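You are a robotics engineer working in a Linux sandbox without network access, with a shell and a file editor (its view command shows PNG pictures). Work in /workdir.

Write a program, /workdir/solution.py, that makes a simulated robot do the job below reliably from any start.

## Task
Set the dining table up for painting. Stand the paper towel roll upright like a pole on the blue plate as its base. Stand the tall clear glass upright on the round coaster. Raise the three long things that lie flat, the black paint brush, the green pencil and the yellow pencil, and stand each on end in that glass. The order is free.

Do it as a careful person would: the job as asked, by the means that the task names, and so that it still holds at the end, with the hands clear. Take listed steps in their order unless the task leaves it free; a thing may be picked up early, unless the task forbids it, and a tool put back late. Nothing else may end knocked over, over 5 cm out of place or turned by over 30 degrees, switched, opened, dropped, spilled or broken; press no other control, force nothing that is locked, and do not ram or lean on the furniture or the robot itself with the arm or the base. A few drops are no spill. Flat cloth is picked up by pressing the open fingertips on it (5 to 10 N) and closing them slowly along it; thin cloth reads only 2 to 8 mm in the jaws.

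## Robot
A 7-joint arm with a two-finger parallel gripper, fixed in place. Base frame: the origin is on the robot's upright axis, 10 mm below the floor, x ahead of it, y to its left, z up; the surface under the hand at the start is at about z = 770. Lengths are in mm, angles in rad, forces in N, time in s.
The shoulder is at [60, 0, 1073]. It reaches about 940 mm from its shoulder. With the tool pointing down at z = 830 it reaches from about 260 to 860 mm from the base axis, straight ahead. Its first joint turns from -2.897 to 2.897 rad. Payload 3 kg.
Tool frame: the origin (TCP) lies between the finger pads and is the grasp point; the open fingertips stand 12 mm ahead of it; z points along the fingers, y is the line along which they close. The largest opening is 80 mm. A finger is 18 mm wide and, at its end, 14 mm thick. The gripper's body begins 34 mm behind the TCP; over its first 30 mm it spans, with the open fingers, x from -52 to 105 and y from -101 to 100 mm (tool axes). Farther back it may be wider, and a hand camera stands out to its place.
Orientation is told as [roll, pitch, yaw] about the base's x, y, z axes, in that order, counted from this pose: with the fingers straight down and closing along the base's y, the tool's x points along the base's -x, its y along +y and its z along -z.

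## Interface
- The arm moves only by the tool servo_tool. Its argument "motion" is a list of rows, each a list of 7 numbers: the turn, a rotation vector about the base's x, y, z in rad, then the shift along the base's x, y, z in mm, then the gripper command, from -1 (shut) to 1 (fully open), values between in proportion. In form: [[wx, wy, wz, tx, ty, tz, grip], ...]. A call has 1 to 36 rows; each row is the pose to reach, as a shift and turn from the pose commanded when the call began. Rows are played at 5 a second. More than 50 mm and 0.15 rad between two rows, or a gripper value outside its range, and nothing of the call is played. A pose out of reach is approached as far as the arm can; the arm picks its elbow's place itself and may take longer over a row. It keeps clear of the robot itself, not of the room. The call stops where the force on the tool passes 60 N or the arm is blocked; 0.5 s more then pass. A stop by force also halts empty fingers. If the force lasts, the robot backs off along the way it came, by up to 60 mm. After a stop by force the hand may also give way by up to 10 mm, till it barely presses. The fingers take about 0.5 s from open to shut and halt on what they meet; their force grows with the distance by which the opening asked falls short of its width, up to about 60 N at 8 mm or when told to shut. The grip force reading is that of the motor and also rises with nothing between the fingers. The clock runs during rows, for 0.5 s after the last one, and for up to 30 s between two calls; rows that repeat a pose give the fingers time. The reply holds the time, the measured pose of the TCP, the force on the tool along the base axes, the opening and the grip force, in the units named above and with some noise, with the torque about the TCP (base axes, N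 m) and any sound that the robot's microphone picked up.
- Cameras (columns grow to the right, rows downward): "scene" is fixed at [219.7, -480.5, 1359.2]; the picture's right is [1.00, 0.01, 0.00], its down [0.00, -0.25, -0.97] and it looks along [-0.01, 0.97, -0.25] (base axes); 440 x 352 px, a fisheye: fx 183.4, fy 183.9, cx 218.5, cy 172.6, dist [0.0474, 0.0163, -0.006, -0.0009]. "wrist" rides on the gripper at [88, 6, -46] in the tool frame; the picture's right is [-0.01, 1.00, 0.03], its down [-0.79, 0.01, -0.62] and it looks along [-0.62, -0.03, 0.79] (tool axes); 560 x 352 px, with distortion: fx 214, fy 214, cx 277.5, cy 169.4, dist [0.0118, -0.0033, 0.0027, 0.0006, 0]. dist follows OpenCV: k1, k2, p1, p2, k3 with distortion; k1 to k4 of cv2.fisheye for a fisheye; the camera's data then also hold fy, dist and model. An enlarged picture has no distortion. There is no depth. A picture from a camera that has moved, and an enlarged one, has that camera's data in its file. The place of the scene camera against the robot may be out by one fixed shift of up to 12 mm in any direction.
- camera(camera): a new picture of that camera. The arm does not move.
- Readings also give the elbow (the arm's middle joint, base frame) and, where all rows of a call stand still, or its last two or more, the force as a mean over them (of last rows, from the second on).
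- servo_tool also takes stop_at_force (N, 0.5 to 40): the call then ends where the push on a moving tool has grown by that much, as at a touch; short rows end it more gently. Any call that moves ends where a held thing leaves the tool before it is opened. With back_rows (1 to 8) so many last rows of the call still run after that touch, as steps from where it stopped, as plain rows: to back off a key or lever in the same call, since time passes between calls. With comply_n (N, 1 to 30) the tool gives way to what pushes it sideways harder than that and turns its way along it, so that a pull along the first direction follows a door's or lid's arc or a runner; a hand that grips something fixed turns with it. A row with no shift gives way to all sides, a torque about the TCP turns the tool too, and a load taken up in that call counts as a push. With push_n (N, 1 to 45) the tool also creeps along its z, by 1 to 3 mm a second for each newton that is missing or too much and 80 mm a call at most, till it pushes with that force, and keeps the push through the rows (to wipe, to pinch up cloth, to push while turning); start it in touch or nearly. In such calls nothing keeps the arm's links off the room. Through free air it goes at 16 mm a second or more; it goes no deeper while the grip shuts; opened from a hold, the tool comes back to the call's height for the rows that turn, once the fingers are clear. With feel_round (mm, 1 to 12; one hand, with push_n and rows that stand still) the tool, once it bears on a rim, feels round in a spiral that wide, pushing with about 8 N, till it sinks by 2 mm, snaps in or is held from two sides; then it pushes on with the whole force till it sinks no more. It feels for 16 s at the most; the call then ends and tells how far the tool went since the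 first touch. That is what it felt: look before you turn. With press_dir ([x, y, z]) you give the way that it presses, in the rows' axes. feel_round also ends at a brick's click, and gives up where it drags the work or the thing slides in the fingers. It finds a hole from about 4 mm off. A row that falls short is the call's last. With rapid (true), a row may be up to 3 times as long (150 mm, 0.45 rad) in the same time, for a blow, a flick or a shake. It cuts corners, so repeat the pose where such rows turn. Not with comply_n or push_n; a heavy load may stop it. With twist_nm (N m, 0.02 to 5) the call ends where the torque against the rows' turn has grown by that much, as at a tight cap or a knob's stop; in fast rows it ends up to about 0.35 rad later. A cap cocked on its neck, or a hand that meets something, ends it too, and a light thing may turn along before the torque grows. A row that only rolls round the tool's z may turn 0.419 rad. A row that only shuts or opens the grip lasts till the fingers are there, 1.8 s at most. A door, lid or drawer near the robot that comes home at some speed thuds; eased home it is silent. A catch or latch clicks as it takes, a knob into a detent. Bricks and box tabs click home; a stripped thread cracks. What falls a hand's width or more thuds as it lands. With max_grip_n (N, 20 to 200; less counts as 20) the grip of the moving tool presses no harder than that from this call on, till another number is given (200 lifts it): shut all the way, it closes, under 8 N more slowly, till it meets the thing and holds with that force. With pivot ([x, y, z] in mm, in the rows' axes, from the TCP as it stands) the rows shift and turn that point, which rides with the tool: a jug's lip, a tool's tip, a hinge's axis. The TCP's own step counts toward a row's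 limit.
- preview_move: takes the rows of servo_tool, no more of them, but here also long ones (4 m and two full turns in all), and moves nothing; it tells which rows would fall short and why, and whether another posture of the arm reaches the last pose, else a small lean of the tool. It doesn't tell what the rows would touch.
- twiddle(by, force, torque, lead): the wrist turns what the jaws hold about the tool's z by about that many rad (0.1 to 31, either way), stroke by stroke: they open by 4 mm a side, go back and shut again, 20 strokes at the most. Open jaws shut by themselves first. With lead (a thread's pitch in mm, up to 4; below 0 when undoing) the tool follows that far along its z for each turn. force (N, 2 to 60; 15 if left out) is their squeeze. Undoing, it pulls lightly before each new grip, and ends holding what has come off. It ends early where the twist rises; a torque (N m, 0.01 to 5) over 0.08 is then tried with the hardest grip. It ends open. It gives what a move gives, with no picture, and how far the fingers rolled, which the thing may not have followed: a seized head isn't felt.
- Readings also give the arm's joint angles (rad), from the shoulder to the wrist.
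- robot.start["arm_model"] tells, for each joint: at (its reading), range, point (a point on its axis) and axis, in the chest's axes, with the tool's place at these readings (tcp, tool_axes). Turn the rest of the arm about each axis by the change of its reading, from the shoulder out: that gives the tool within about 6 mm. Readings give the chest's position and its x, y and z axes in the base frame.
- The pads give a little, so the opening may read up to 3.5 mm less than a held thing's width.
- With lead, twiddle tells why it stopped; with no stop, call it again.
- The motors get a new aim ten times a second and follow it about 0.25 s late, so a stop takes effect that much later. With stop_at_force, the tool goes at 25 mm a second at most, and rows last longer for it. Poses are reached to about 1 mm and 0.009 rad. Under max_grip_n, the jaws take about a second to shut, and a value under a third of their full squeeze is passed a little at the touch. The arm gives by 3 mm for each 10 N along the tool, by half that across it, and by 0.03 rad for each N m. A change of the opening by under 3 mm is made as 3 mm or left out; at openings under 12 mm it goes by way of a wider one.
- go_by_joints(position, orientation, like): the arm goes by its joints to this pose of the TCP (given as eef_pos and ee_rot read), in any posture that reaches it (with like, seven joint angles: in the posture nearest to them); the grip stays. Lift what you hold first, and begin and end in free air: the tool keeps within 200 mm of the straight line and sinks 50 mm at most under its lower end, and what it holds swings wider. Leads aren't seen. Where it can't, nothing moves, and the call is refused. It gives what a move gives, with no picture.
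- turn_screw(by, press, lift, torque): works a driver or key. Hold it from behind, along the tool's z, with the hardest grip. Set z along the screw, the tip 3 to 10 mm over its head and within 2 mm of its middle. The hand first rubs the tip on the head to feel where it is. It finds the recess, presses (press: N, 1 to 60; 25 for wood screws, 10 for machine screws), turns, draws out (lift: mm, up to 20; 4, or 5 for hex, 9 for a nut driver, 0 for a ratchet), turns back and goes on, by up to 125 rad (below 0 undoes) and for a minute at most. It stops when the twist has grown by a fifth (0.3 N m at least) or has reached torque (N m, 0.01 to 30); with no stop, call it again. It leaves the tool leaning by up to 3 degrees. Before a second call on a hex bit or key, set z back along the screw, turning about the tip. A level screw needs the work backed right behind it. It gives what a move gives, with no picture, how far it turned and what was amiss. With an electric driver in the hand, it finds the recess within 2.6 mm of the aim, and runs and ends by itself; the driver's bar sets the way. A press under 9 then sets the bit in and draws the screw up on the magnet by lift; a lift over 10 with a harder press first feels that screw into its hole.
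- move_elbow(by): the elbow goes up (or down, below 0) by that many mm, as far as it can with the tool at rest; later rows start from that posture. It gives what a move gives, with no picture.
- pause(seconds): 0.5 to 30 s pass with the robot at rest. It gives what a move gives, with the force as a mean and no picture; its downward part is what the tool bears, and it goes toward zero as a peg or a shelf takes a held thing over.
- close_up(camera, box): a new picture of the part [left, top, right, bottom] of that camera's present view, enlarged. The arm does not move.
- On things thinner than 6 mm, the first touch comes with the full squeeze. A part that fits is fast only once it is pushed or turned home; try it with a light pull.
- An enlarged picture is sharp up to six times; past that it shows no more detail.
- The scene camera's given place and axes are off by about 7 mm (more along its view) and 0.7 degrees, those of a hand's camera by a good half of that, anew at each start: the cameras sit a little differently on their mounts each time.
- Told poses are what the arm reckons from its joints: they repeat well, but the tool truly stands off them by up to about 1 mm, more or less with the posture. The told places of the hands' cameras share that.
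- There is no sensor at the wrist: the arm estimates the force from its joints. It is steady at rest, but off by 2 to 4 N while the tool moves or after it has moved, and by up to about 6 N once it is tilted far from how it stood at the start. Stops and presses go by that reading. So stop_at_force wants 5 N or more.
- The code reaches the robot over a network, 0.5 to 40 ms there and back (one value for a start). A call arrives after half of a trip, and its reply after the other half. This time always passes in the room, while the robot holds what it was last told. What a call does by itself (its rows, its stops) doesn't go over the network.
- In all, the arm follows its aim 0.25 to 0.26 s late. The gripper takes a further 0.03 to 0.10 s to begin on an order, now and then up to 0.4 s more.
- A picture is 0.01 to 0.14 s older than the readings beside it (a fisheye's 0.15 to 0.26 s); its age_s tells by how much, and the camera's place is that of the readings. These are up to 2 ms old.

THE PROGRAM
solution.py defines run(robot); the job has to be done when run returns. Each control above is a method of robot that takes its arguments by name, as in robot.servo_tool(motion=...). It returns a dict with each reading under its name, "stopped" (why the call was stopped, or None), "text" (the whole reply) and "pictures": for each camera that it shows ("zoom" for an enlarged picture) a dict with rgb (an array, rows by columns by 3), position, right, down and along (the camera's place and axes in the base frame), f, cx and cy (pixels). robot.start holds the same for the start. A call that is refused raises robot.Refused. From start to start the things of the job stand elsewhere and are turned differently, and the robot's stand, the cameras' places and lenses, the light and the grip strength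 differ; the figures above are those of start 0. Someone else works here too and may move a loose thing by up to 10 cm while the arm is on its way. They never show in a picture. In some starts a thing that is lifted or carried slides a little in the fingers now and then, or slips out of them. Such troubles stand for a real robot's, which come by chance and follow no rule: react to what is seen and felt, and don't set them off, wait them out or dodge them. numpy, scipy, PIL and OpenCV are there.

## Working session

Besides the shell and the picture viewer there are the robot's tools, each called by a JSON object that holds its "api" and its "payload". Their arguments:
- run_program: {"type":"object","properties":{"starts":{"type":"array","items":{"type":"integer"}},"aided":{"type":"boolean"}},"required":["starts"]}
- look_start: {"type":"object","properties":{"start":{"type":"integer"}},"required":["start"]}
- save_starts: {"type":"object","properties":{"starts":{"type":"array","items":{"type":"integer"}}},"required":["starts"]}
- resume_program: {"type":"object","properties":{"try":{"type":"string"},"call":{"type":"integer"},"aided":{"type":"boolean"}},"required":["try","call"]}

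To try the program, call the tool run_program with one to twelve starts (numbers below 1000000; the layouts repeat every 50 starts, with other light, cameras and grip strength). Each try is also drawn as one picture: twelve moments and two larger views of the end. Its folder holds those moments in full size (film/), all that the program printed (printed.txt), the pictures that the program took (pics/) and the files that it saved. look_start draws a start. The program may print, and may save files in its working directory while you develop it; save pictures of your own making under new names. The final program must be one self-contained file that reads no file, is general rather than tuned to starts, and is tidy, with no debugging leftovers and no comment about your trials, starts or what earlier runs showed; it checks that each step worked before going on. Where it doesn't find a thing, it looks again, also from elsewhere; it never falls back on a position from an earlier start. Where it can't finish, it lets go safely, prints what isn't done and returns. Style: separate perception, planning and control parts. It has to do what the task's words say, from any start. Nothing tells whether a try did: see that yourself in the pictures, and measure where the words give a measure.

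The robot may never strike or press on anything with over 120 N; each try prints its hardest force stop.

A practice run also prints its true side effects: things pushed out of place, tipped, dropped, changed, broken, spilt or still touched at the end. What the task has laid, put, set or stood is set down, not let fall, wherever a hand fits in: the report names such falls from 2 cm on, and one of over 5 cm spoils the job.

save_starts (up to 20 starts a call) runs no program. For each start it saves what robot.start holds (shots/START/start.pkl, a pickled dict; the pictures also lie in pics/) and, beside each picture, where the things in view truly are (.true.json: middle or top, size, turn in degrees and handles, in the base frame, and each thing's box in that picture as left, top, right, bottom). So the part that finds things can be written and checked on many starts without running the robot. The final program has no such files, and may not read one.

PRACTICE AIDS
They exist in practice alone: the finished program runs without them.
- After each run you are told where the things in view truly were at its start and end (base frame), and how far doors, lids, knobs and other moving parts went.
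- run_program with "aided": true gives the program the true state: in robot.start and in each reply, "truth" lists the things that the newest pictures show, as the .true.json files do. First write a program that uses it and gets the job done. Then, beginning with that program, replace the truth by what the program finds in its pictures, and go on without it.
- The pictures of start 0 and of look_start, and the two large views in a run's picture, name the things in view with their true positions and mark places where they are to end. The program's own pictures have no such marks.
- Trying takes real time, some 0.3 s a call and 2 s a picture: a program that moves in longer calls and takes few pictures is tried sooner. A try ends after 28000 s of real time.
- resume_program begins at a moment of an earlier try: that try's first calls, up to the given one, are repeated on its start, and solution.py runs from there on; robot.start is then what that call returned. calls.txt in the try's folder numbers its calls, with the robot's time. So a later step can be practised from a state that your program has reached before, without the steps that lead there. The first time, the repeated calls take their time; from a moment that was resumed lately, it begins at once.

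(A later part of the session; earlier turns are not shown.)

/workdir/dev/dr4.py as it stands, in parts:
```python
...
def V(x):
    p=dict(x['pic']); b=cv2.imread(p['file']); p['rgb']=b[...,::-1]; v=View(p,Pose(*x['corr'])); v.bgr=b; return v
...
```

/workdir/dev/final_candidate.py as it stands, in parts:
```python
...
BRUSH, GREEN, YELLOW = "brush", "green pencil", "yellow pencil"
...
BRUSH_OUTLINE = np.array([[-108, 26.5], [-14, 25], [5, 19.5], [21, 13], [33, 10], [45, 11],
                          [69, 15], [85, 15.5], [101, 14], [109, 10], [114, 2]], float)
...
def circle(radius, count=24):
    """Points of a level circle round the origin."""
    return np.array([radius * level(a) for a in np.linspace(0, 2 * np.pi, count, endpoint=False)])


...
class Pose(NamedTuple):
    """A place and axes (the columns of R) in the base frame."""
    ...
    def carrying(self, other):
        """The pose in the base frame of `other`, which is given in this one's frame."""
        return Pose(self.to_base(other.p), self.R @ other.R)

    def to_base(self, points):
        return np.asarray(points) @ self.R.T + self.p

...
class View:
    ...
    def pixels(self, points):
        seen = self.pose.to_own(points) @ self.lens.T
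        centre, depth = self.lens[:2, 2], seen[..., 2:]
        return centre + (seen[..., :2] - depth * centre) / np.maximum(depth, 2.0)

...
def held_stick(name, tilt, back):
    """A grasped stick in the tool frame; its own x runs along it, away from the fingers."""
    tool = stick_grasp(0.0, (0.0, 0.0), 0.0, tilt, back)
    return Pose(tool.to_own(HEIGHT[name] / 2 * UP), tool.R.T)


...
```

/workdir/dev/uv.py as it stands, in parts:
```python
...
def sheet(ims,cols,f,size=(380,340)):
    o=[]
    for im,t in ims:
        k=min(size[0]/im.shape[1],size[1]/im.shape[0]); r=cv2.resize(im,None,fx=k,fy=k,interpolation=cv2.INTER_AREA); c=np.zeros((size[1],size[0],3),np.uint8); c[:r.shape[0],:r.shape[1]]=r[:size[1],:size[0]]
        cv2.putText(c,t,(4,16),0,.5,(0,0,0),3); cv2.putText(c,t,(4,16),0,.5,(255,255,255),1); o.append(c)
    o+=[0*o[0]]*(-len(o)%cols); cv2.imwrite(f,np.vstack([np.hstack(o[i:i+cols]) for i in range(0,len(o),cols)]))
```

```bash
cd /workdir && cat src/5_job.py
```

```text
# ======================================================================================
# The job
# ======================================================================================

OVERVIEW_STEP = 0.6     # the angle between two views from near the robot outwards
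# Further views of the table, as arguments of Planner.cross_view; the first three cover most.
CROSS_VIEWS = [(-0.35, 640, -np.pi / 2, 0.45), (0.0, 700, 0.0, 0.75), (0.35, 640, np.pi / 2, 0.45),
               (0.6, 780, 0.0, 0.9), (0.0, 420, np.pi, 0.45), (-0.6, 780, 0.0, 0.9),
               (-0.9, 520, 0.0, 0.6), (0.9, 520, 0.0, 0.6)]
HELD_WIDTH = {ROLL: (46, 64), GLASS: (65, 74), BRUSH: (45, 56), GREEN: (3, 10), YELLOW: (3, 10)}
TRIES, ROUNDS = 6, 3


class Scout:
    """Carries the camera about and keeps what is known of the table up to date."""

    def __init__(self, arm, eyes, planner, world):
        self.arm, self.eyes, self.planner, self.world = arm, eyes, planner, world

    # ---- taking views --------------------------------------------------------------------

    def _past_hand(self, view):
        solids, load = hand_solids(self.arm.width), self.arm.load
        if len(load):
            solids.append((load[:, None, :3] + 1.5 * load[:, None, 3:] * CORNERS).reshape(-1, 3))
        return view.without([self.arm.pose.to_base(solid) for solid in solids])

    def wide_views(self):
        return [self._past_hand(view) for view in self.eyes.quarters()]

    def view_of(self, name, spare=35.0):
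        """An enlarged view of a thing's known place, from where the camera is."""
        world = self.world
        points = world.top_of(name) + circle(RADIUS.get(name, 100.0) + spare)
        if name == GLASS:
            points = np.vstack([points, world.solid_of(GLASS, 20.0)])
        return self._past_hand(self.eyes.aimed_at(self.arm.pose, points))

    def look_at(self, name, near=(), slanted=False, unlike=()):
        """Goes where a thing's known place is seen well, and otherwise than in the views
        `unlike`, if it can be with a posture like those in `near`."""
        self.arm.travel(self.world, self.planner.viewpoints(
            self.world, name, [self.arm.joints, *near], self.arm.load, slanted,
            [view.pose.p for view in unlike]))
        return self.view_of(name)

    def _views_from(self, moves):
        try:
            self.arm.travel(self.world, moves)
        except Trouble:
            return []
        return self.wide_views()

    def _overviews(self, direction):
        return self._views_from(self.planner.overview(self.world, direction, self.arm.joints))

    def _cross_views(self, place):
        return self._views_from(self.planner.cross_view(self.world, *place, self.arm.joints))

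    # ---- the table -----------------------------------------------------------------------

    def _calibrate(self, views, table, doubt):
        result = views and calibrate(views, table, doubt)
        if not result:
            raise Trouble("the table was not found")
        spots, self.eyes.correction = result
        self.world.table = spots[0, 2]
        self.world.outline = cv2.convexHull(np.float32(spots[:, :2]))
        self.world.wood = np.median(colours_at(views, spots), 0)

    def _felt_table(self):
        """The table's height by touch, or None."""
        arm, world = self.arm, self.world
        moves = self.planner.table_touches(world, arm.joints)
        for _ in range(3):
            above, touch = arm.travel(world, moves).poses
            height = arm.touch_down(touch, 18.0)
            arm.move(above)
            if height is not None and height < 12.0:
                return world.table + height - TOUCH_LEAD
            moves = [move for move in moves if distance(move.poses[0].p, above.p) > 100]
        return None

    def _look_round(self):
        """Views from near the robot outwards, on to either side as far as the table goes."""
        start, views = bearing(self.arm.pose.p), []
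        side = 1 if start > 0 else -1
        for step in (2, 1, 0, -1, -2):
            views += self._overviews(start / 2 + side * step * OVERVIEW_STEP)
        self._calibrate(views, ROUGH_TABLE, 15.0)
        for side, step in itertools.product((-side, side), (3, 4)):
            direction = start / 2 + side * step * OVERVIEW_STEP
            short = min(side * (direction - bearing(corner)) for corner in self.world.outline[:, 0])
            if short < 0.7 * OVERVIEW_STEP and abs(direction) < 2.4:
                views += self._overviews(direction)
                self._calibrate(views, ROUGH_TABLE, 15.0)
        return views

    def survey(self):
        """Finds the table, how the camera truly sits, and the things."""
        self.arm.swing(self.planner.way_round_mast(self.arm.joints))
        world, views = self.world, self._look_round()
        for place in CROSS_VIEWS[:3]:
            views += self._cross_views(place)
        self._calibrate(views, ROUGH_TABLE, 15.0)
        for name in (ROLL, GLASS, PLATE, COASTER, *STICKS):
            thing = find_on_table(views, world, name)
            if thing:
                world.things[name] = thing
            if not thing or name in BASE_OF:
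                attempt(self.locate, name)
        table = self._felt_table()
        if table is not None:
            self._calibrate(views, table, 0.3)

    # ---- finding things ------------------------------------------------------------------

    def _found_near(self, name, near, slanted):
        """Looks at and round a thing's supposed place; True if its exact place was found."""
        world, misses = self.world, []
        for _ in range(5):
            last = world.things[name]
            view = self.look_at(name, near, slanted, misses)
            thing = find_near([view], world, name, 110.0)
            if thing and distance(thing.xy, last.xy) < 25.0:
                if name in PENCILS:     # glare may hide a part of its paint in one view
                    views = [view, self.look_at(name, unlike=[view])]
                    thing = find_near(views, world, name, 40.0) or thing
                world.things[name] = thing
                return True
            thing = thing or find_near(self.wide_views(), world, name, 200.0) or last
            world.things[name] = thing
            if distance(thing.xy, last.xy) < 25.0:
                misses.append(view)
            if len(misses) == 3:
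                break
        return False

    def _likely_places(self, name):
        """Where a thing was last, and then where more and more views of the table show it."""
        world, views, tried = self.world, [], []
        if name in world.things:
            yield world.things[name]
        for count, place in enumerate(CROSS_VIEWS):
            views += self._cross_views(place)
            thing = views and find_on_table(views, world, name, 80.0 + 20.0 * count)
            if thing and all(distance(thing.xy, other.xy) > 25.0 for other in tried):
                tried.append(thing)
                yield thing

    def _found(self, name, near=(), slanted=False):
        for thing in self._likely_places(name):
            self.world.things[name] = thing
            try:
                if self._found_near(name, near, slanted):
                    return True
            except NoWay:
                print(f"{name}: its supposed place can't be looked at")
            del self.world.things[name]
        return False

    def locate(self, name, near=(), slanted=False):
        if not self._found(name, near, slanted):
            raise Trouble(f"the {name} was not found")

    def confirm(self, name):
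        if not still_there(self.view_of(name), self.world, name):
            raise Trouble(f"the {name} is no longer where it was")

    def confirm_base(self, name):
        """Makes sure that the base of the carried roll or glass isn't seen in another place."""
        base = BASE_OF[name]
        thing = find_near([self.view_of(base, 110.0)], self.world, base, 130.0)
        if thing and distance(thing.xy, self.world.things[base].xy) > 9.0:
            self.world.things[base] = thing
            raise Trouble(f"the {base} is no longer where it was")

    def roll_is_lifted(self, by):
        """Whether the roll's core is not just where it should be, and there is any sign of it
        that much higher."""
        world, views = self.world, [self.view_of(ROLL)]
        place = world.things[ROLL].xy
        fit, thing = search(views, world, ROLL, place, 14.0)
        if fit > 1.3 * GOOD_FIT and distance(thing.xy, place) < 7.0:
            return False
        fit, _ = search(views, replace(world, table=world.table + by), ROLL, place, 14.0)
        return fit > 0.4 * GOOD_FIT

    def droop_of(self, name, hold):
        """The angle by which a stick has turned in the fingers since it was held as `hold`."""
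        stick = self.arm.pose.carrying(held_stick(name, hold.tilt, hold.back))
        middle, length, half = STRAIGHT_PART[name]
        box = [middle, 0, 0] + CORNERS * [length / 2 + 1, half + 4, HEIGHT[name] / 2]
        return droop(self.eyes.aimed_at(self.arm.pose, stick.to_base(box)), name, stick)

    # ---- judging the result --------------------------------------------------------------

    def stands_on_base(self, name):
        """Looks at the roll or the glass and at its base."""
        self.locate(BASE_OF[name], slanted=self.world.overlaps_base(name))
        self.locate(name)
        return self.world.is_centred(name)

    def seen_in_glass(self, names):
        """Looks into the glass from several sides for some sticks and returns those that it
        saw there.  Notes how the sticks in it stand."""
        world, views, seen = self.world, [], set()
        while GLASS in world.things and len(views) < 4 and not seen >= set(names):
            views.append(self.look_at(GLASS, slanted=True, unlike=views))
            for name in {*names, *world.standing} if len(views) > 1 else ():
                fit, ends = search_in_glass(views[-2:], world, name)
                if fit > IN_GLASS_FIT:
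                    world.standing[name] = ends
                    seen.add(name)
        return seen & set(names)

    def stands_in_glass(self, name):
        """A stick that was felt to bear on the glass's floor may be hidden by the others, so it
        counts unless it turns up on the table.  One that was lost has to be seen."""
        was_put_in = name in self.world.standing
        if was_put_in and self.seen_in_glass([name]):
            return True
        if self._found(name):
            self.world.standing.pop(name, None)
            self.world.lifted.discard(name)
            return False
        if was_put_in:
            print(f"{name}: it was felt to stand in the glass, but can't be seen there")
        elif not (name in self.world.lifted and self.seen_in_glass([name])):
            raise Trouble(f"the {name} was not found")
        return True


def attempt(step, *arguments):
    """The result of a step, or None after trouble, which is printed."""
    try:
        return step(*arguments)
    except Trouble as trouble:
        print(*arguments, trouble, sep=": ")
        return None


class Job:
    """Moves the things, checks each step and tries again where one went wrong."""

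    def __init__(self, robot):
        eyes = Eyes(robot)
        self.world = World(ROUGH_TABLE)
        self.planner = Planner(Kinematics(robot.start), eyes.mount)
        self.arm = Arm(robot, self.planner)
        self.scout = Scout(self.arm, eyes, self.planner, self.world)
        self.hold = None        # the grasp by which a thing has been lifted
        self.leeway = {ROLL: 5.0, GLASS: 8.0}       # how early each may touch its base
        self.rounds_left = ROUNDS

    # ---- gripping and letting go ---------------------------------------------------------

    def _approach(self, name, pick):
        self.arm.open_to(OPENING[name])
        self.arm.travel(self.world, [pick])
        self.scout.confirm(name)

    def _check_width(self, least, most):
        if not least < self.arm.width < most:
            raise Trouble(f"the fingers stand {self.arm.width:.0f} mm apart")

    def _release(self, name):
        """Lets go in two stages, so that the thing settles between the fingers."""
        width = self.arm.width
        for more in (6.0, 14.0):
            self.arm.open_to(min(width + more, OPENING[name]))
        self.hold, self.arm.load = None, NO_LOAD
        if name == ROLL:
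            self._leave_core()

    def _leave_core(self):
        """Draws the finger out of the roll's core; if it is wedged there, rocks it free."""
        arm, standing, rise = self.arm, self.arm.aim, 30.0
        for _ in range(TRIES):
            arm.follow(standing.raised(rise), speed=60.0)
            if not self.scout.roll_is_lifted(rise):
                return
            arm.touch_down(standing, 0.0)
            pulling = standing.raised(4.0)
            arm.follow(pulling, *self.planner.rockings(self.world, pulling, arm.joints), speed=60.0)
        raise Trouble("it hangs on the finger")

    def _withdraw(self):
        self.arm.follow(self.arm.aim.raised(STICK_HOVER), speed=60.0)
        self.arm.open_to(80.0)

    def recover(self, name):
        """Sets what is still held on the bare table and takes the hand out of the way."""
        arm = self.arm
        if self.hold and arm.holds_something():
            attempt(self._lay_aside if name in STICKS else self._carry_aside, name)
        if arm.holds_something():
            if self.hold:
                arm.touch_down(arm.aim, arm.aim.p[2] - self.world.table)
            self._release(name)
        self.hold, arm.load = None, NO_LOAD
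        self._withdraw()

    # ---- the roll and the glass ----------------------------------------------------------

    def _take_column(self, name, pick):
        self._approach(name, pick)
        met = self.arm.touch_down(pick.poses[-1], 0.0)
        if met is not None and met > 4.0:
            raise Trouble("the fingers met something on their way down")
        if name == GLASS:
            self.scout.confirm(name)
        self.arm.grip(35.0)
        self._check_width(*HELD_WIDTH[name])
        self.hold = pick

    def _note_column(self, name):
        top = self.arm.pose.to_base(held_column(name, self.hold.tilt, self.hold.side))
        self.world.things[name] = Thing(top[:2])

    def _carry_column(self, name, goals, higher=0.0):
        """Brings the held roll or glass over the first of the goals to which there is a way, and
        returns the pose in which it should bear there."""
        arm, world = self.arm, self.world
        carries = (self.planner.column_carry(world, name, goal, self.hold, arm.aim, arm.joints)
                   for goal in goals)
        carry = next(filter(None, carries), None)
        if not carry:
            raise Trouble("there is no way to carry it")
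        lifted, *way = (pose.raised(higher) for pose in carry.poses[:-1])
        try:
            arm.move(lifted, speed=50.0)
            self._check_width(*HELD_WIDTH[name])
            arm.carry(way)
            self._check_width(*HELD_WIDTH[name])
        finally:
            self._note_column(name)
        return carry.poses[-1]

    def _carry_aside(self, name):
        """Brings the roll or glass, which may hang lower than planned, over the bare table."""
        world, here = self.world, self.world.things[name].xy
        if Obstacles(world, without=[name]).column_gap(here[None], RADIUS[name]) < 3.0:
            self._carry_column(name, self.planner.free_spots(world, name, here)[:12], CLEARANCE)
        else:
            self.arm.move(self.arm.aim.raised(5.0))

    def _fetch_roll(self):
        """Brings a roll that is too far away to be gripped a little nearer."""
        arm = self.arm
        move = self.planner.roll_tipping(self.world, arm.joints)
        if not move:
            raise Trouble("it is out of the hand's reach")
        _, hook, tipped, lifted, stood = move.poses
        self._approach(ROLL, move)
        arm.feel(hook.raised(10.0), hook)
        if arm.pose.p[2] > hook.p[2] + 7.0:
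            raise Trouble("the fingertip did not get into its core")
        arm.feel(tipped, force=15.0)
        arm.grip(35.0)
        self._check_width(*HELD_WIDTH[ROLL])
        self.hold = move
        arm.move(arm.aim.raised(10.0), lifted, speed=30.0)
        self._note_column(ROLL)
        arm.touch_down(stood, 10.0)
        self._release(ROLL)
        self._withdraw()

    def move_column(self, name):
        """Takes the roll or the glass onto its base, or else to a better place."""
        world = self.world
        step = self.planner.column_step(world, name, self.arm.joints)
        if not step and name == ROLL:
            self._fetch_roll()
            return
        if not step or (name == GLASS and world.standing):
            raise Trouble("no grasp brings it onto its base")
        pick, goal = step
        self._take_column(name, pick)
        end = self._carry_column(name, [goal])
        onto_base = world.overlaps_base(name)
        if onto_base:
            self.scout.confirm_base(name)
        height = self.arm.touch_down(end, 10.0)
        self._check_width(*HELD_WIDTH[name])
        if height is None or (onto_base and not -4.0 < height < self.leeway[name]):
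            self.leeway[name] += 3.0
            raise Trouble("it does not bear where it should")
        self._release(name)
        self._withdraw()

    # ---- the long things -----------------------------------------------------------------

    def _fingers_to_table(self, pose):
        height = self.arm.touch_down(pose, 8.0)
        if height is None or height > 4.5:
            raise Trouble("the fingers did not come down on the table")
        self.arm.move(self.arm.aim.raised(0.4))

    def _take_stick(self, name, pick):
        arm, world = self.arm, self.world
        self._approach(name, pick)
        self._fingers_to_table(pick.poses[-1])
        arm.grip(50.0)
        least, most = HELD_WIDTH[name]
        limits = least if pick.back == HOLD_FROM_MIDDLE[name] else 3.0, most
        self._check_width(*limits)
        end_for_end = turn([0, 0, world.things[name].heading - pick.heading])
        held = held_stick(name, pick.tilt, pick.back).carrying(Pose(np.zeros(3), end_for_end))
        self.hold, arm.load = pick, stick_balls(name, held)
        arm.move(pick.poses[0])
        self._check_width(*limits)
        del world.things[name]
        world.lifted.add(name)

    def _lay_stick(self, name, moves):
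        move = self.arm.travel(self.world, moves)
        self.arm.touch_down(move.poses[-1], 8.0)
        self._release(name)
        middle = move.poses[-1].p + move.back * level(move.heading)
        self.world.things[name] = Thing(middle[:2], move.heading)
        self._withdraw()

    def _lay_aside(self, name):
        self.arm.follow(self.arm.aim.raised(STICK_HOVER))
        self._lay_stick(name, self.planner.ways_down(self.world, name, self.hold, self.arm.joints))

    def shift_stick(self, name, final):
        """Lays a hemmed-in stick where it can be picked up in the world `final`, or draws one
        that is out of reach nearer."""
        shift = self.planner.stick_shift(self.world, final, name, self.arm.joints)
        if shift:
            self._take_stick(name, shift[0])
            self._lay_stick(name, shift[1:])
        else:
            self._rake(name)
        self.scout.locate(name)

    def _rake(self, name):
        arm, world = self.arm, self.world
        rake = self.planner.rake(world, name, arm.joints)
        if not rake:
            raise Trouble("it is out of the hand's reach")
        _, down, drawn = rake.poses
        self._approach(name, rake)
        self._fingers_to_table(down)
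        arm.feel(arm.aim.raised(1.0), arm.aim.shifted(drawn.p - down.p + UP), force=12.0)
        last = world.things[name]
        world.things[name] = Thing(last.xy + (arm.pose.p - down.p)[:2], last.heading)
        self._withdraw()

    def make_room(self, name):
        """Moves a stick away from where the roll or the glass would hem it in."""
        def final():
            return self.world.with_placed(ROLL).with_placed(GLASS).with_upright(GREEN)

        def stays_free():
            return self.planner.stick_pick(final(), name, self.arm.joints)

        if name not in self.world.things or not stays_free():
            self.scout.locate(name)
            if not stays_free():
                self.shift_stick(name, final())

    def _glass_is_ready(self):
        """The sticks wait for the glass as long as it may still get onto the coaster."""
        world = self.world
        return GLASS in world.things and bool(world.is_centred(GLASS) or world.standing
                                              or not self.rounds_left)

    def _has_turned(self, name):
        """Whether the held stick has turned in the fingers.  Notes how it is held now."""
        turned = float(np.clip(self.scout.droop_of(name, self.hold), -0.3, 0.3))
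        if abs(turned) < 0.06:
            return False
        print(f"{name}: it has turned in the fingers by {np.degrees(turned):.0f} degrees")
        self.hold = replace(self.hold, tilt=self.hold.tilt + turned)
        self.arm.load = stick_balls(name, held_stick(name, self.hold.tilt, self.hold.back))
        return True

    def _insert(self, name):
        """Lowers the held stick into the glass and lets go once it stands on its floor."""
        arm, world = self.arm, self.world
        moves = self.planner.insertions(world, name, self.hold.tilt)
        self.scout.locate(GLASS, [move.joints for move in moves[:1]])
        if not self._glass_is_ready():
            raise Trouble("the glass is no longer on the coaster")
        moves = self.planner.insertions(world, name, self.hold.tilt, [arm.joints])
        heights = []
        for _ in range(TRIES):
            move = arm.travel(world, moves)
            if self._has_turned(name):
                moves = self.planner.insertions(world, name, self.hold.tilt, [arm.joints])
                continue
            above, _, end, away = move.poses
            height = arm.touch_down(end, 10.0)
            self._check_width(*HELD_WIDTH[name])
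            if height is None or height < -6.0:
                arm.move(above)
                break
            # A stick that has slid down in the fingers meets the floor early, but always alike.
            if height < (30.0 if np.isclose(heights, height, atol=0.8).any() else 17.0):
                arm.move(arm.aim.raised(0.5))
                self._release(name)
                world.standing = world.with_upright(name).standing
                arm.move(arm.aim.shifted(away.p - end.p), speed=60.0)
                self._withdraw()
                return
            arm.move(above)
            heights.append(height)
            moves = [other for other in moves if other is not move]
        raise Trouble("it did not come down on the glass's floor")

    def move_stick(self, name):
        """Takes a stick into the glass, or else to a better place."""
        pick = self.planner.stick_pick(self.world, name, self.arm.joints)
        if pick:
            self._take_stick(name, pick)
            self._insert(name)
        else:
            self.shift_stick(name, self.world)

    # ---- the whole -----------------------------------------------------------------------

    def _carefully(self, step, name):
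        """Runs a step that touches things; True if it went through."""
        try:
            step(name)
        except Trouble as trouble:
            print(f"{name}: {trouble}")
            attempt(self.recover, name)
            return False
        return True

    def achieve(self, name):
        """Moves a thing till it is seen to stand where it should or isn't found."""
        stands, move = ((self.scout.stands_in_glass, self.move_stick) if name in STICKS
                        else (self.scout.stands_on_base, self.move_column))
        for tries in range(TRIES + 1):
            if name in STICKS and not self._glass_is_ready():
                return
            done = attempt(stands, name)
            if done or done is None or tries == TRIES:
                return
            self._carefully(move, name)

    def undone(self):
        """What does not stand where it should, after a new look at everything."""
        scout, put_in = self.scout, list(self.world.standing)
        done = {name for name in BASE_OF if attempt(scout.stands_on_base, name)}
        done |= attempt(scout.seen_in_glass, put_in) or set()
        done |= {name for name in put_in
                 if name not in done and attempt(scout.stands_in_glass, name)}
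        return [name for name in (ROLL, GLASS, *STICKS) if name not in done]

    def work(self):
        """Does the job and returns the things that it could not bring to their places."""
        todo = [ROLL, GLASS, *STICKS]
        attempt(self.scout.survey)
        if self.world.outline is None:
            return todo
        if set(RADIUS) <= set(self.world.things):
            for name in STICKS:
                any(self._carefully(self.make_room, name) for _ in range(TRIES))
        while todo and self.rounds_left:
            self.rounds_left -= 1
            for name in todo:
                self.achieve(name)
            todo = self.undone()
        return todo


def run(robot):
    undone = Job(robot).work()
    print("Not in place: " + ", ".join(undone) if undone else "The table is set up for painting.")
```

```bash
cd /workdir && cat dev/dr3.py dev/dr4.py dev/dr5.py dev/dr6.py
```

```text
exec(open('/workdir/dev/uv.py').read())
D=[]
for d in sorted(glob.glob('runs/0[4-9]*')):
    if not os.path.exists(d+'/log.pkl') or d<'runs/044': continue
    try: L=load(d)
    except Exception: continue
    for i in zooms(L,'droop_of'):
        e=L[i]; name=[b for a,b in e['stack'] if a=='droop_of'][0]; r=next(x['r'] for x in L[i::-1] if x['call'] not in('close_up','camera'))
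        tilt=e['world']['tilt'] or next((x['world']['tilt'] for x in L[i:i+3] if x['world']['tilt']),None)
        if tilt is None or 'shift_stick' in where(e): continue
        P=tool_pose(r); st=P.carrying(held_stick(name,tilt,HOLD_FROM_MIDDLE[name])); tr=None
        for x in L[i-1:i+2]:
            if x['call'] in('camera','close_up'):
                for t in x['r'].get('truth',[]):
                    if t['name']==('paint brush' if name==BRUSH else 'pencil') and np.linalg.norm(st.to_own(t['centre']))<45: tr=t
        c=h=None
        if tr:
            c=st.to_own(tr['centre'])
            if name==BRUSH: h=st.to_own(tr['handles'][0])
        p=dict(e['r']['pictures']['zoom'])
        D.append(dict(id='%s/%s:%d'%(d[5:8],d.split('start')[1],i),name=name,pic=p,corr=e['world']['corr'],P=tuple(P),tilt=tilt,c=c,h=h,kind='T' if '_has_turned' in where(e) else 'in' if '_insert' in where(e) else 'up' if e['world']['tilt'] else 'grip',w=r['gripper_width']))
pickle.dump(D,open('dev/droop3.pkl','wb')); print(len(D))
for x in D:
    if x['name']==BRUSH and x['c'] is not None:
        p=dict(x['pic']); p['rgb']=cv2.imread(p['file'])[...,::-1]; v=View(p,Pose(*x['corr'])); st=Pose(*x['P']).carrying(held_stick(BRUSH,x['tilt'],78.))
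        c,h=x['c'],x['h']; th=-np.arctan2(h[2]-c[2],h[0]-c[0])
        print(x['id'],x['kind'],'t%.2f'%x['tilt'],'meas %.3f'%droop(v,BRUSH,st),'true %.3f'%th,'by handle %.3f'%(-h[2]/141),np.round(c,1),'hy %.1f'%h[1])
exec(open('/workdir/dev/uv.py').read())
D=pickle.load(open('dev/droop3.pkl','rb'))
def V(x):
    p=dict(x['pic']); b=cv2.imread(p['file']); p['rgb']=b[...,::-1]; v=View(p,Pose(*x['corr'])); v.bgr=b; return v
def upright_edges(view,k=0.02,sig=1.5):
    light=np.exp(view.colour)/267
    change=np.linalg.norm(ndimage.gaussian_filter(light,(4,1.0,0),order=(0,1,0)),axis=-1)
    crests=(change==ndimage.maximum_filter1d(change,5,axis=1))*change/(change+k)
    return ndimage.gaussian_filter1d(crests,sig,axis=1)*sig*2.5
def droop2(view,name,tool,tilt,back,part=None,full=False,**kw):
    middle,length,half=part or STRAIGHT_PART[name]
    E=upright_edges(view,**kw); along=np.linspace(-length/2,length/2,24)
    aside,skew,side=np.meshgrid(np.arange(-3,3,.1),np.linspace(-.03,.03,9),(-half,half),indexing='ij')
    y=(aside+side)[...,None]+skew[...,None]*along
    pts=np.stack(np.broadcast_arrays(middle+along,y,.35*HEIGHT[name]),-1)
    A=np.arange(-.35,.351,.01); F=[]
    for a in A:
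        s=view.sample(E,tool.carrying(held_stick(name,tilt+a,back)).to_base(pts)).mean(-1); F.append(np.sqrt(s.prod(-1)).max())
    F=np.array(F); i=F.argmax(); other=F[np.abs(A-A[i])>.08].max()
    return A[i],F[i],other
if __name__=='__main__':
  for x in D:
    if x['c'] is None or (x['name']==BRUSH)!=(sys.argv[1]=='b'): continue
    n=x['name']; v=V(x); P=Pose(*x['P']); b=HOLD_FROM_MIDDLE[n]; true=-x['h'][2]/141 if n==BRUSH else -x['c'][2]/68
    print(x['id'][4:],n[:1],x['kind'],'t%.1f'%x['tilt'],'true %.2f dx %.0f'%(true,x['c'][0]),'old %.2f'%droop(v,n,P.carrying(held_stick(n,x['tilt'],b))),'new %.2f (%.2f/%.2f)'%droop2(v,n,P,x['tilt'],b))
__name__='x'; exec(open('/workdir/dev/dr4.py').read())
def upright_edges(view,k=0.02,sig=1.5,sharp=1.0,log=False,sv=2):
    light=view.colour*.5 if log else np.exp(view.colour)/267
    g=lambda s:np.linalg.norm(cv2.Sobel(cv2.GaussianBlur(light,(0,0),s,sigmaY=sv),-1,1,0,ksize=1),axis=-1)/2
    f=g(0.8); change=np.maximum(f-sharp*g(2.5),0)
    crests=(f==ndimage.maximum_filter1d(f,5,axis=1))*change/(change+k)
    return ndimage.gaussian_filter1d(crests,sig,axis=1)*sig*2.5
def droop2(view,name,tool,tilt,back,part,**kw):
    middle,length,half=part
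    E=upright_edges(view,**kw); along=np.linspace(-length/2,length/2,40); across=np.arange(-4,4,.1)
    pts=np.stack(np.broadcast_arrays(middle+along[:,None],np.array([-half,half])[:,None,None]+across,.35*HEIGHT[name]),-1)
    A=np.arange(-.35,.351,.01); F=[]
    cols=np.int32(np.rint(np.arange(8,72)+np.outer(np.linspace(-.03,.03,13),along)[...,None]/.1))
    for a in A:
        s=view.sample(E,tool.carrying(held_stick(name,tilt+a,back)).to_base(pts))[:,np.arange(40)[:,None],cols].mean(-2); F.append(s.mean(0).max())
    F=np.array(F); i=F.argmax(); other=F[np.abs(A-A[i])>.08].max()
    return A[i],F[i],other
if sys.argv[1:]:
  B=sys.argv[1]=='b'
  X=[(x,V(x),-x['h'][2]/141 if B else -x['c'][2]/68) for x in D if x['c'] is not None and (x['name']==BRUSH)==B and (B or x['kind'] in('T','in'))]
  for kw in [dict(k=k,sig=s,sharp=sh,log=lg) for k in(.01,.05) for s in ((1.5,3) if B else (.8,1.5)) for sh in (0,1.3) for lg in (0,1)]:
    R=np.array([(*droop2(v,x['name'],Pose(*x['P']),x['tilt'],HOLD_FROM_MIDDLE[x['name']],STRAIGHT_PART[x['name']],**kw),t) for x,v,t in X]); e=R[:,0]-R[:,3]
    print(kw,'bias %.3f'%np.median(e),np.round(np.percentile(np.abs(e-np.median(e)),[50,80,95,100]),3),'margin %.2f'%np.median(R[:,2]/R[:,1]),flush=True)
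__name__='x'; exec(open('/workdir/dev/dr4.py').read())
run=sys.argv[1]
for d in sorted(glob.glob('runs/%s*'%run)):
    L=load(d); s=d.split('start')[1]
    G=[(where(e).split(':')[1][:3],e['r']['finger_force']) for e in L if where(e).endswith('grip')]
    x=[x for x in D if x['id'].startswith(run+'/'+s) and x['name']==BRUSH and x['kind']=='T'][0]; i=int(x['id'].split(':')[1])
    j=max(e['i'] for e in L[:i] if where(e).endswith('grip'))
    print(s,'droop %.2f t%.1f'%(-x['h'][2]/141,x['tilt']),' '.join('%s%.0f'%g for g in G),'|',' '.join('%.0f/%.1f'%(e['r']['finger_force'],e['r']['gripper_width']) for e in L[j:i] if e['call'] in('servo_tool','go_by_joints')))
```

```bash
cd /workdir && export OMP_NUM_THREADS=1 OPENBLAS_NUM_THREADS=1 && python dev/dr3.py > /tmp/dr3.txt; grep -E '^066' /tmp/dr3.txt; cat dev/uv.py; grep -n "def held_stick" -A12 src/3_planning.py; grep -n "def insertions" -A62 src/3_planning.py; grep -n "HOLD_FROM_MIDDLE =" src/*
```

```text
066/491:67 T t0.50 meas -0.008 true 0.013 by handle 0.008 [ 1.  -0.6 -0.3] hy -0.1
066/491:70 T t0.50 meas 0.000 true 0.014 by handle 0.009 [ 0.9 -0.1 -0.4] hy -0.4
066/491:73 T t0.50 meas 0.016 true 0.015 by handle 0.008 [ 0.4  0.2 -0.2] hy 0.5
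066/491:101 T t0.10 meas 0.036 true 0.058 by handle 0.056 [-0.1  0.5 -4.2] hy -0.2
066/491:104 T t0.10 meas 0.058 true 0.069 by handle 0.061 [-0.3  0.3 -4.1] hy 0.6
066/491:108 T t0.10 meas 0.087 true 0.054 by handle 0.056 [-0.1 -0.2 -4.4] hy -0.2
066/491:134 T t0.30 meas 0.002 true 0.014 by handle 0.006 [ 2.1 -0.4  0. ] hy -1.4
066/491:137 T t0.30 meas 0.096 true 0.018 by handle 0.007 [ 2.6 -0.8  0.2] hy -1.1
066/491:140 T t0.30 meas 0.023 true 0.010 by handle 0.007 [ 2.3 -0.4 -0.4] hy -1.6
066/499:80 T t0.10 meas 0.067 true 0.046 by handle 0.045 [-0.8  0.1 -3.3] hy -0.0
066/499:83 T t0.10 meas 0.055 true 0.044 by handle 0.046 [-0.7 -0.7 -3.7] hy -0.8
066/499:86 T t0.10 meas 0.046 true 0.046 by handle 0.046 [-0.1  0.4 -3.5] hy -0.4
066/499:128 T t0.30 meas 0.028 true 0.013 by handle 0.008 [ 0.8  0.2 -0.2] hy 1.4
066/499:131 T t0.30 meas 0.067 true 0.007 by handle 0.008 [ 0.4  0.6 -0.8] hy 1.5
066/499:134 T t0.30 meas -0.045 true 0.019 by handle 0.012 [ 0.6  0.6 -0.4] hy 0.9
066/545:69 T t0.50 meas 0.010 true 0.010 by handle 0.004 [-0.7  0.2 -0. ] hy 1.1
066/545:72 T t0.50 meas -0.010 true 0.014 by handle 0.011 [-1.1  1.  -0.7] hy 1.0
066/545:76 T t0.50 meas 0.037 true 0.017 by handle 0.003 [-0.9  0.9  0.7] hy 0.8
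066/545:108 T t0.70 meas -0.001 true 0.003 by handle 0.006 [ 1.   0.2 -0.7] hy 1.4
066/545:111 T t0.70 meas -0.095 true 0.011 by handle 0.006 [ 0.5  0.3 -0.2] hy 0.9
066/545:115 T t0.70 meas -0.008 true 0.021 by handle 0.010 [ 0.2  0.5 -0.1] hy 0.8
066/545:137 T t0.30 meas 0.037 true 0.046 by handle 0.054 [ 0.4 -0.3 -4.7] hy -0.2
066/545:140 T t0.30 meas 0.076 true 0.065 by handle 0.059 [ 0.6  0.4 -4.1] hy -0.3
066/545:143 T t0.30 meas 0.055 true 0.056 by handle 0.055 [ 0.4  0.1 -4.2] hy -0.4
066/546:89 T t0.50 meas 0.027 true 0.049 by handle 0.055 [ 5.8 -0.1 -4.6] hy -0.0
066/546:92 T t0.50 meas 0.049 true 0.053 by handle 0.059 [ 6.2  0.  -4.9] hy -0.3
066/546:95 T t0.50 meas 0.049 true 0.057 by handle 0.061 [ 5.7  0.2 -5. ] hy -0.3
066/546:120 T t0.10 meas -0.000 true 0.040 by handle 0.045 [ 0.9 -0.1 -3.8] hy -0.0
066/546:123 T t0.10 meas 0.038 true 0.051 by handle 0.048 [ 0.5  0.2 -3.5] hy 0.2
066/546:126 T t0.10 meas 0.026 true 0.050 by handle 0.047 [ 1.2 -0.1 -3.4] hy -0.1
066/546:153 T t0.70 meas 0.052 true 0.053 by handle 0.056 [ 0.2 -0.2 -4.5] hy 0.7
066/546:156 T t0.70 meas 0.078 true 0.057 by handle 0.058 [ 0.7  0.5 -4.5] hy 0.3
066/546:159 T t0.70 meas 0.098 true 0.056 by handle 0.055 [ 0.2  0.3 -4.2] hy 0.7
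066/546:183 T t0.30 meas 0.000 true 0.014 by handle 0.018 [ 0.5 -0.2 -1.6] hy -0.3
066/546:186 T t0.30 meas 0.004 true 0.010 by handle 0.010 [ 0.9 -0.2 -0.7] hy 0.2
066/546:189 T t0.30 meas 0.037 true 0.021 by handle 0.017 [ 0.8  0.1 -1. ] hy 0.1
066/550:64 T t0.50 meas 0.014 true 0.011 by handle 0.015 [ 2.  -0.4 -1.5] hy -0.6
066/550:67 T t0.50 meas 0.002 true 0.009 by handle 0.011 [ 7.6 -0.9 -1. ] hy -0.3
066/550:70 T t0.50 meas -0.016 true 0.008 by handle 0.007 [ 8.5 -0.4 -0.6] hy -1.2
066/550:95 T t0.10 meas 0.014 true 0.029 by handle 0.022 [ 2.3 -0.9 -1.2] hy -1.0
066/550:98 T t0.10 meas 0.019 true 0.018 by handle 0.018 [ 2.2 -1.  -1.4] hy -1.2
066/550:101 T t0.10 meas 0.004 true 0.008 by handle 0.019 [ 3.2 -0.2 -2.2] hy -0.5
066/550:128 T t0.30 meas 0.014 true 0.019 by handle 0.017 [ 2.7 -0.3 -1.2] hy -0.1
066/550:131 T t0.30 meas 0.010 true 0.017 by handle 0.019 [ 2.9 -0.4 -1.6] hy -0.7
066/550:134 T t0.30 meas 0.004 true 0.024 by handle 0.022 [ 2.9 -0.4 -1.6] hy -0.4
066/553:61 T t0.50 meas 0.003 true 0.015 by handle 0.014 [-0.6 -0.1 -1. ] hy -0.4
066/553:64 T t0.50 meas 0.037 true -0.001 by handle 0.009 [ 0.5 -0.4 -1.4] hy -0.3
066/553:67 T t0.50 meas 0.016 true 0.024 by handle 0.015 [ 0.3 -1.1 -0.7] hy -0.5
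066/553:90 T t0.10 meas -0.003 true 0.016 by handle 0.012 [ 1.7  1.1 -0.6] hy 1.9
066/553:93 T t0.10 meas 0.009 true 0.005 by handle 0.006 [ 2.   0.9 -0.5] hy 1.7
066/553:96 T t0.10 meas 0.001 true 0.005 by handle 0.008 [ 2.1  1.7 -0.8] hy 2.0
066/553:118 T t0.70 meas 0.072 true 0.011 by handle 0.009 [ 0.2  0.3 -0.5] hy 1.0
066/553:121 T t0.70 meas -0.002 true 0.012 by handle 0.009 [ 0.1  0.3 -0.6] hy 0.7
066/553:124 T t0.70 meas 0.084 true 0.013 by handle 0.010 [ 0.2  1.  -0.5] hy 0.5
066/553:146 T t0.30 meas 0.002 true 0.012 by handle 0.010 [ 2.2 -0.5 -0.6] hy -1.3
066/553:149 T t0.30 meas 0.000 true 0.003 by handle 0.008 [ 1.6 -0.3 -1. ] hy -0.8
066/553:152 T t0.30 meas 0.000 true 0.019 by handle 0.014 [ 1.8 -1.1 -0.7] hy -1.5
066/556:71 T t0.50 meas -0.003 true 0.017 by handle 0.008 [ 0.   0.1 -0.1] hy -0.0
066/556:74 T t0.50 meas 0.008 true 0.009 by handle 0.010 [-0.1 -0.1 -0.9] hy -0.2
066/556:78 T t0.50 meas 0.007 true 0.001 by handle 0.003 [ 0.5  0.4 -0.3] hy 0.4
066/556:101 T t0.10 meas 0.006 true 0.003 by handle 0.007 [-0.2 -0.4 -0.9] hy -0.5
066/556:104 T t0.10 meas 0.000 true 0.016 by handle 0.008 [-0.8 -0.3 -0.1] hy 0.2
066/556:107 T t0.10 meas 0.058 true 0.020 by handle 0.009 [-0.2 -0.1  0. ] hy -0.6
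066/556:131 T t0.70 meas -0.015 true 0.007 by handle 0.010 [-0.  -0.8 -1. ] hy -1.0
066/556:134 T t0.70 meas -0.005 true 0.015 by handle 0.009 [-0.2 -0.9 -0.4] hy -1.0
066/556:137 T t0.70 meas 0.005 true 0.010 by handle 0.006 [-1.  -0.6 -0.2] hy -0.5
066/556:159 T t0.30 meas 0.043 true 0.017 by handle 0.011 [ 0.1 -0.3 -0.5] hy -0.2
066/556:164 T t0.30 meas 0.016 true 0.021 by handle 0.010 [ 0.6 -0.4 -0.1] hy -0.9
066/556:167 T t0.30 meas 0.019 true 0.009 by handle 0.009 [ 0.6 -0.4 -0.6] hy -1.0
066/562:83 T t0.10 meas 0.004 true 0.013 by handle 0.013 [ 1.7 -0.5 -1. ] hy -0.1
066/562:86 T t0.10 meas 0.008 true 0.017 by handle 0.013 [ 0.7  0.5 -0.7] hy 0.4
066/562:89 T t0.10 meas 0.027 true 0.016 by handle 0.015 [ 1.6  0.2 -1. ] hy 0.3
066/562:115 T t0.30 meas 0.064 true 0.054 by handle 0.058 [ 4.5 -0.1 -4.7] hy -0.5
066/562:118 T t0.30 meas 0.048 true 0.054 by handle 0.060 [ 4.4 -0.4 -5. ] hy 0.1
066/562:121 T t0.30 meas 0.027 true 0.052 by handle 0.060 [ 4.1 -0.7 -5.1] hy -1.0
066/563:63 T t0.50 meas -0.012 true -0.001 by handle 0.006 [ 0.9 -0.3 -0.9] hy -1.3
066/563:67 T t0.50 meas -0.010 true 0.019 by handle 0.010 [ 1.  -0.6 -0.2] hy -1.4
066/563:70 T t0.50 meas 0.004 true 0.007 by handle 0.005 [ 0.8 -0.6 -0.3] hy -1.1
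066/563:102 T t0.70 meas 0.013 true 0.019 by handle 0.006 [0.7 0.  0.4] hy 0.6
066/563:105 T t0.70 meas 0.086 true 0.002 by handle 0.004 [ 1.5  0.5 -0.5] hy 0.5
066/563:108 T t0.70 meas 0.012 true 0.004 by handle 0.004 [ 0.7  0.7 -0.3] hy 0.5
066/563:130 T t0.30 meas 0.009 true 0.010 by handle 0.009 [ 0.5  0.5 -0.6] hy 1.4
066/563:133 T t0.30 meas 0.021 true 0.007 by handle 0.007 [ 0.8  0.3 -0.5] hy 1.2
066/563:136 T t0.30 meas 0.012 true 0.019 by handle 0.010 [ 0.7  0.3 -0.2] hy 1.4
066/565:64 T t0.50 meas 0.008 true 0.010 by handle 0.002 [2.6 0.  0.4] hy 1.1
066/565:67 T t0.50 meas -0.031 true -0.001 by handle 0.004 [ 2.5  1.  -0.7] hy 1.0
066/565:70 T t0.50 meas -0.014 true 0.006 by handle 0.003 [ 2.2  0.9 -0. ] hy 0.6
066/565:97 T t0.10 meas 0.025 true 0.018 by handle 0.015 [ 0.1  0.8 -0.9] hy 0.8
066/565:100 T t0.10 meas 0.031 true 0.005 by handle 0.010 [ 0.6  1.1 -1. ] hy 1.2
066/565:103 T t0.10 meas -0.002 true -0.002 by handle 0.009 [ 0.2  0.8 -1.5] hy 1.5
066/565:127 T t0.70 meas -0.005 true 0.017 by handle 0.011 [ 1.9  1.  -0.5] hy 0.9
066/565:130 T t0.70 meas 0.076 true 0.008 by handle 0.006 [ 1.4  0.6 -0.4] hy 1.1
066/565:133 T t0.70 meas -0.019 true 0.017 by handle 0.009 [ 1.7  1.2 -0.2] hy 0.9
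exec(open('/workdir/dev/lg.py').read())
from mont import mont
cv2.setNumThreads(1)
def world_at(e):
    w=e['world']; return World(w['table'],{n:Thing(*t[:2]) for n,t in w['things'].items()},dict(w['standing']),set(),w['outline'],w.get('wood'))
def view_at(L,i):
    e=L[i]; p=dict(e['r']['pictures']['zoom']); bgr=cv2.imread(p['file']); p['rgb']=bgr[...,::-1]; v=View(p,Pose(*e['world']['corr'])); v.bgr=bgr
    r=next(x['r'] for x in L[i::-1] if x['call']!='close_up')
    class A: width=r['gripper_width']; load=e['world']['load']; pose=tool_pose(r)
    return Scout(A,None,None,None)._past_hand(v)
def zooms(L,*keys): return [e['i'] for e in L if e['call']=='close_up' and 'file' in e['r']['pictures']['zoom'] and all(k in where(e) for k in keys)]
def sheet(ims,cols,f,size=(380,340)):
    o=[]
    for im,t in ims:
        k=min(size[0]/im.shape[1],size[1]/im.shape[0]); r=cv2.resize(im,None,fx=k,fy=k,interpolation=cv2.INTER_AREA); c=np.zeros((size[1],size[0],3),np.uint8); c[:r.shape[0],:r.shape[1]]=r[:size[1],:size[0]]
        cv2.putText(c,t,(4,16),0,.5,(0,0,0),3); cv2.putText(c,t,(4,16),0,.5,(255,255,255),1); o.append(c)
    o+=[0*o[0]]*(-len(o)%cols); cv2.imwrite(f,np.vstack([np.hstack(o[i:i+cols]) for i in range(0,len(o),cols)]))
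217:def held_stick(name, tilt, back):
218-    """A grasped stick in the tool frame; its own x runs along it, away from the fingers."""
219-    tool = stick_grasp(0.0, (0.0, 0.0), 0.0, tilt, back)
220-    return Pose(tool.to_own(HEIGHT[name] / 2 * UP), tool.R.T)
221-
222-
223-def held_column(name, tilt, side):
224-    """The middle of the grasped roll's or glass's top, in the tool frame."""
225-    tilts, depths, shorts = np.transpose(COLUMN_HOLDS[name])
226-    return np.array([np.interp(tilt, tilts, shorts), -48.5 * side,
227-                     np.interp(tilt, tilts, depths)]) @ hand_axes(0.0, tilt)
228-
229-
627:    def insertions(self, world, name, tilt, near=()):
628-        """Ways to lower a stick, grasped with `tilt`, onto the glass's floor: high over it,
629-        at its rim, at its floor, and drawn back.  A pencil is stood against the wall, in line
630-        with the hand, which leaves the middle free for the flat brush."""
631-        held = held_stick(name, tilt, HOLD_FROM_MIDDLE[name])
632-        tip = held.to_base([LENGTH[name] / 2, 0, 0])
633-        if name == BRUSH:
634-            lines = [(0.0, 0.0, 0.0, 0.0), (0.0, 9.0, 4.0, 0.3), (np.pi, 9.0, 4.0, 0.3)]
635-        else:
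636-            lines = [(side + off, 15.0, 26.0, 0.5 * abs(off) + 0.4 * (side == 0))
637-                     for side in (0.0, np.pi) for off in (-0.7, 0.0, 0.7)]
638-        moves = []
639-        for heading in HEADINGS:
640-            options = []
641-            for side, low, high, cost in lines:
642-                out = level(heading + side)
643-                lean = (high - low) / (HEIGHT[GLASS] - GLASS_FLOOR)
644-                R = turn(lean * np.cross(UP, out)) @ hand_axes(heading, tilt - np.pi / 2)
645-                end = Pose(world.foot_of(GLASS) + GLASS_FLOOR * UP + low * out - R @ tip, R)
646-                cost += self._tightness(world, name, end, stick_balls(name, held))
647-                options.append(Move([end.raised(205), end.raised(140), end,
648-                                     end.shifted(-75 * R[:, 2])], cost, heading, tilt))
649-            moves += sorted(options, key=lambda move: move.cost)[:2]
650-        return self.ranked(moves, Obstacles(world, without=[GLASS]),
651-                           hand_balls(OPENING[name]), near)
652-
653-    def _tightness(self, world, name, end, load):
654-        """Cost of how near the hand comes to the glass, and the hand and its load to what
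655-        stands in it, on the way straight down to `end`."""
656-        glass = Obstacles(replace(world, things={GLASS: world.things[GLASS]}, standing={}))
657-        hand = hand_balls(60 if name == BRUSH else 15)
658-        cost = crowding(glass.gap_to_things(end.to_base(hand[:, :3]), hand[:, 3]), roomy=12.0)
659-        for other, ends in world.standing.items():
660-            columns = np.insert(world.foot_of(GLASS) + np.linspace(*ends, 16), 2,
661-                                20.0 if other == BRUSH else 4.0, axis=1)
662-            for balls in (hand, load):
663-                gap = glass.gap_to_things(end.to_base(balls[:, :3]), balls[:, 3], columns)
664-                cost += 0.15 * np.clip(6.0 - gap, 0.0, 20.0)
665-        return float(cost)
666-
667-
src/3_planning.py:12:HOLD_FROM_MIDDLE = {BRUSH: 78.0, GREEN: 68.0, YELLOW: 68.0}
```

```bash
cd /workdir && export OMP_NUM_THREADS=1 OPENBLAS_NUM_THREADS=1 && cat > dev/dr7.py <<'EOF'
__name__='x'; exec(open('/workdir/dev/dr4.py').read())
X=[x for x in D if x['id'].startswith('066') and x['name']==BRUSH and x['c'] is not None]
if sys.argv[1:]==['show']:
    ims=[]
    for x in X[1::9][:12]:
        v=V(x); im=v.bgr.copy(); st=Pose(*x['P']).carrying(held_stick(BRUSH,x['tilt']-x['h'][2]/141,78.+x['c'][0]))
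        for s in(-1,1):
            a=np.arange(-70,60,6.); pts=np.c_[a,s*np.interp(a,*BRUSH_OUTLINE.T),0*a+.35*17]
            for p in v.pixels(st.to_base(pts)): cv2.circle(im,tuple(np.int32(p)),3,(0,0,255),-1)
        ims.append((im,x['id']+' t%.1f %s'%(x['tilt'],im.shape[:2])))
    sheet(ims,3,'/tmp/s.png',(520,380))
EOF
python dev/dr7.py show
```

```text
(no output)
```

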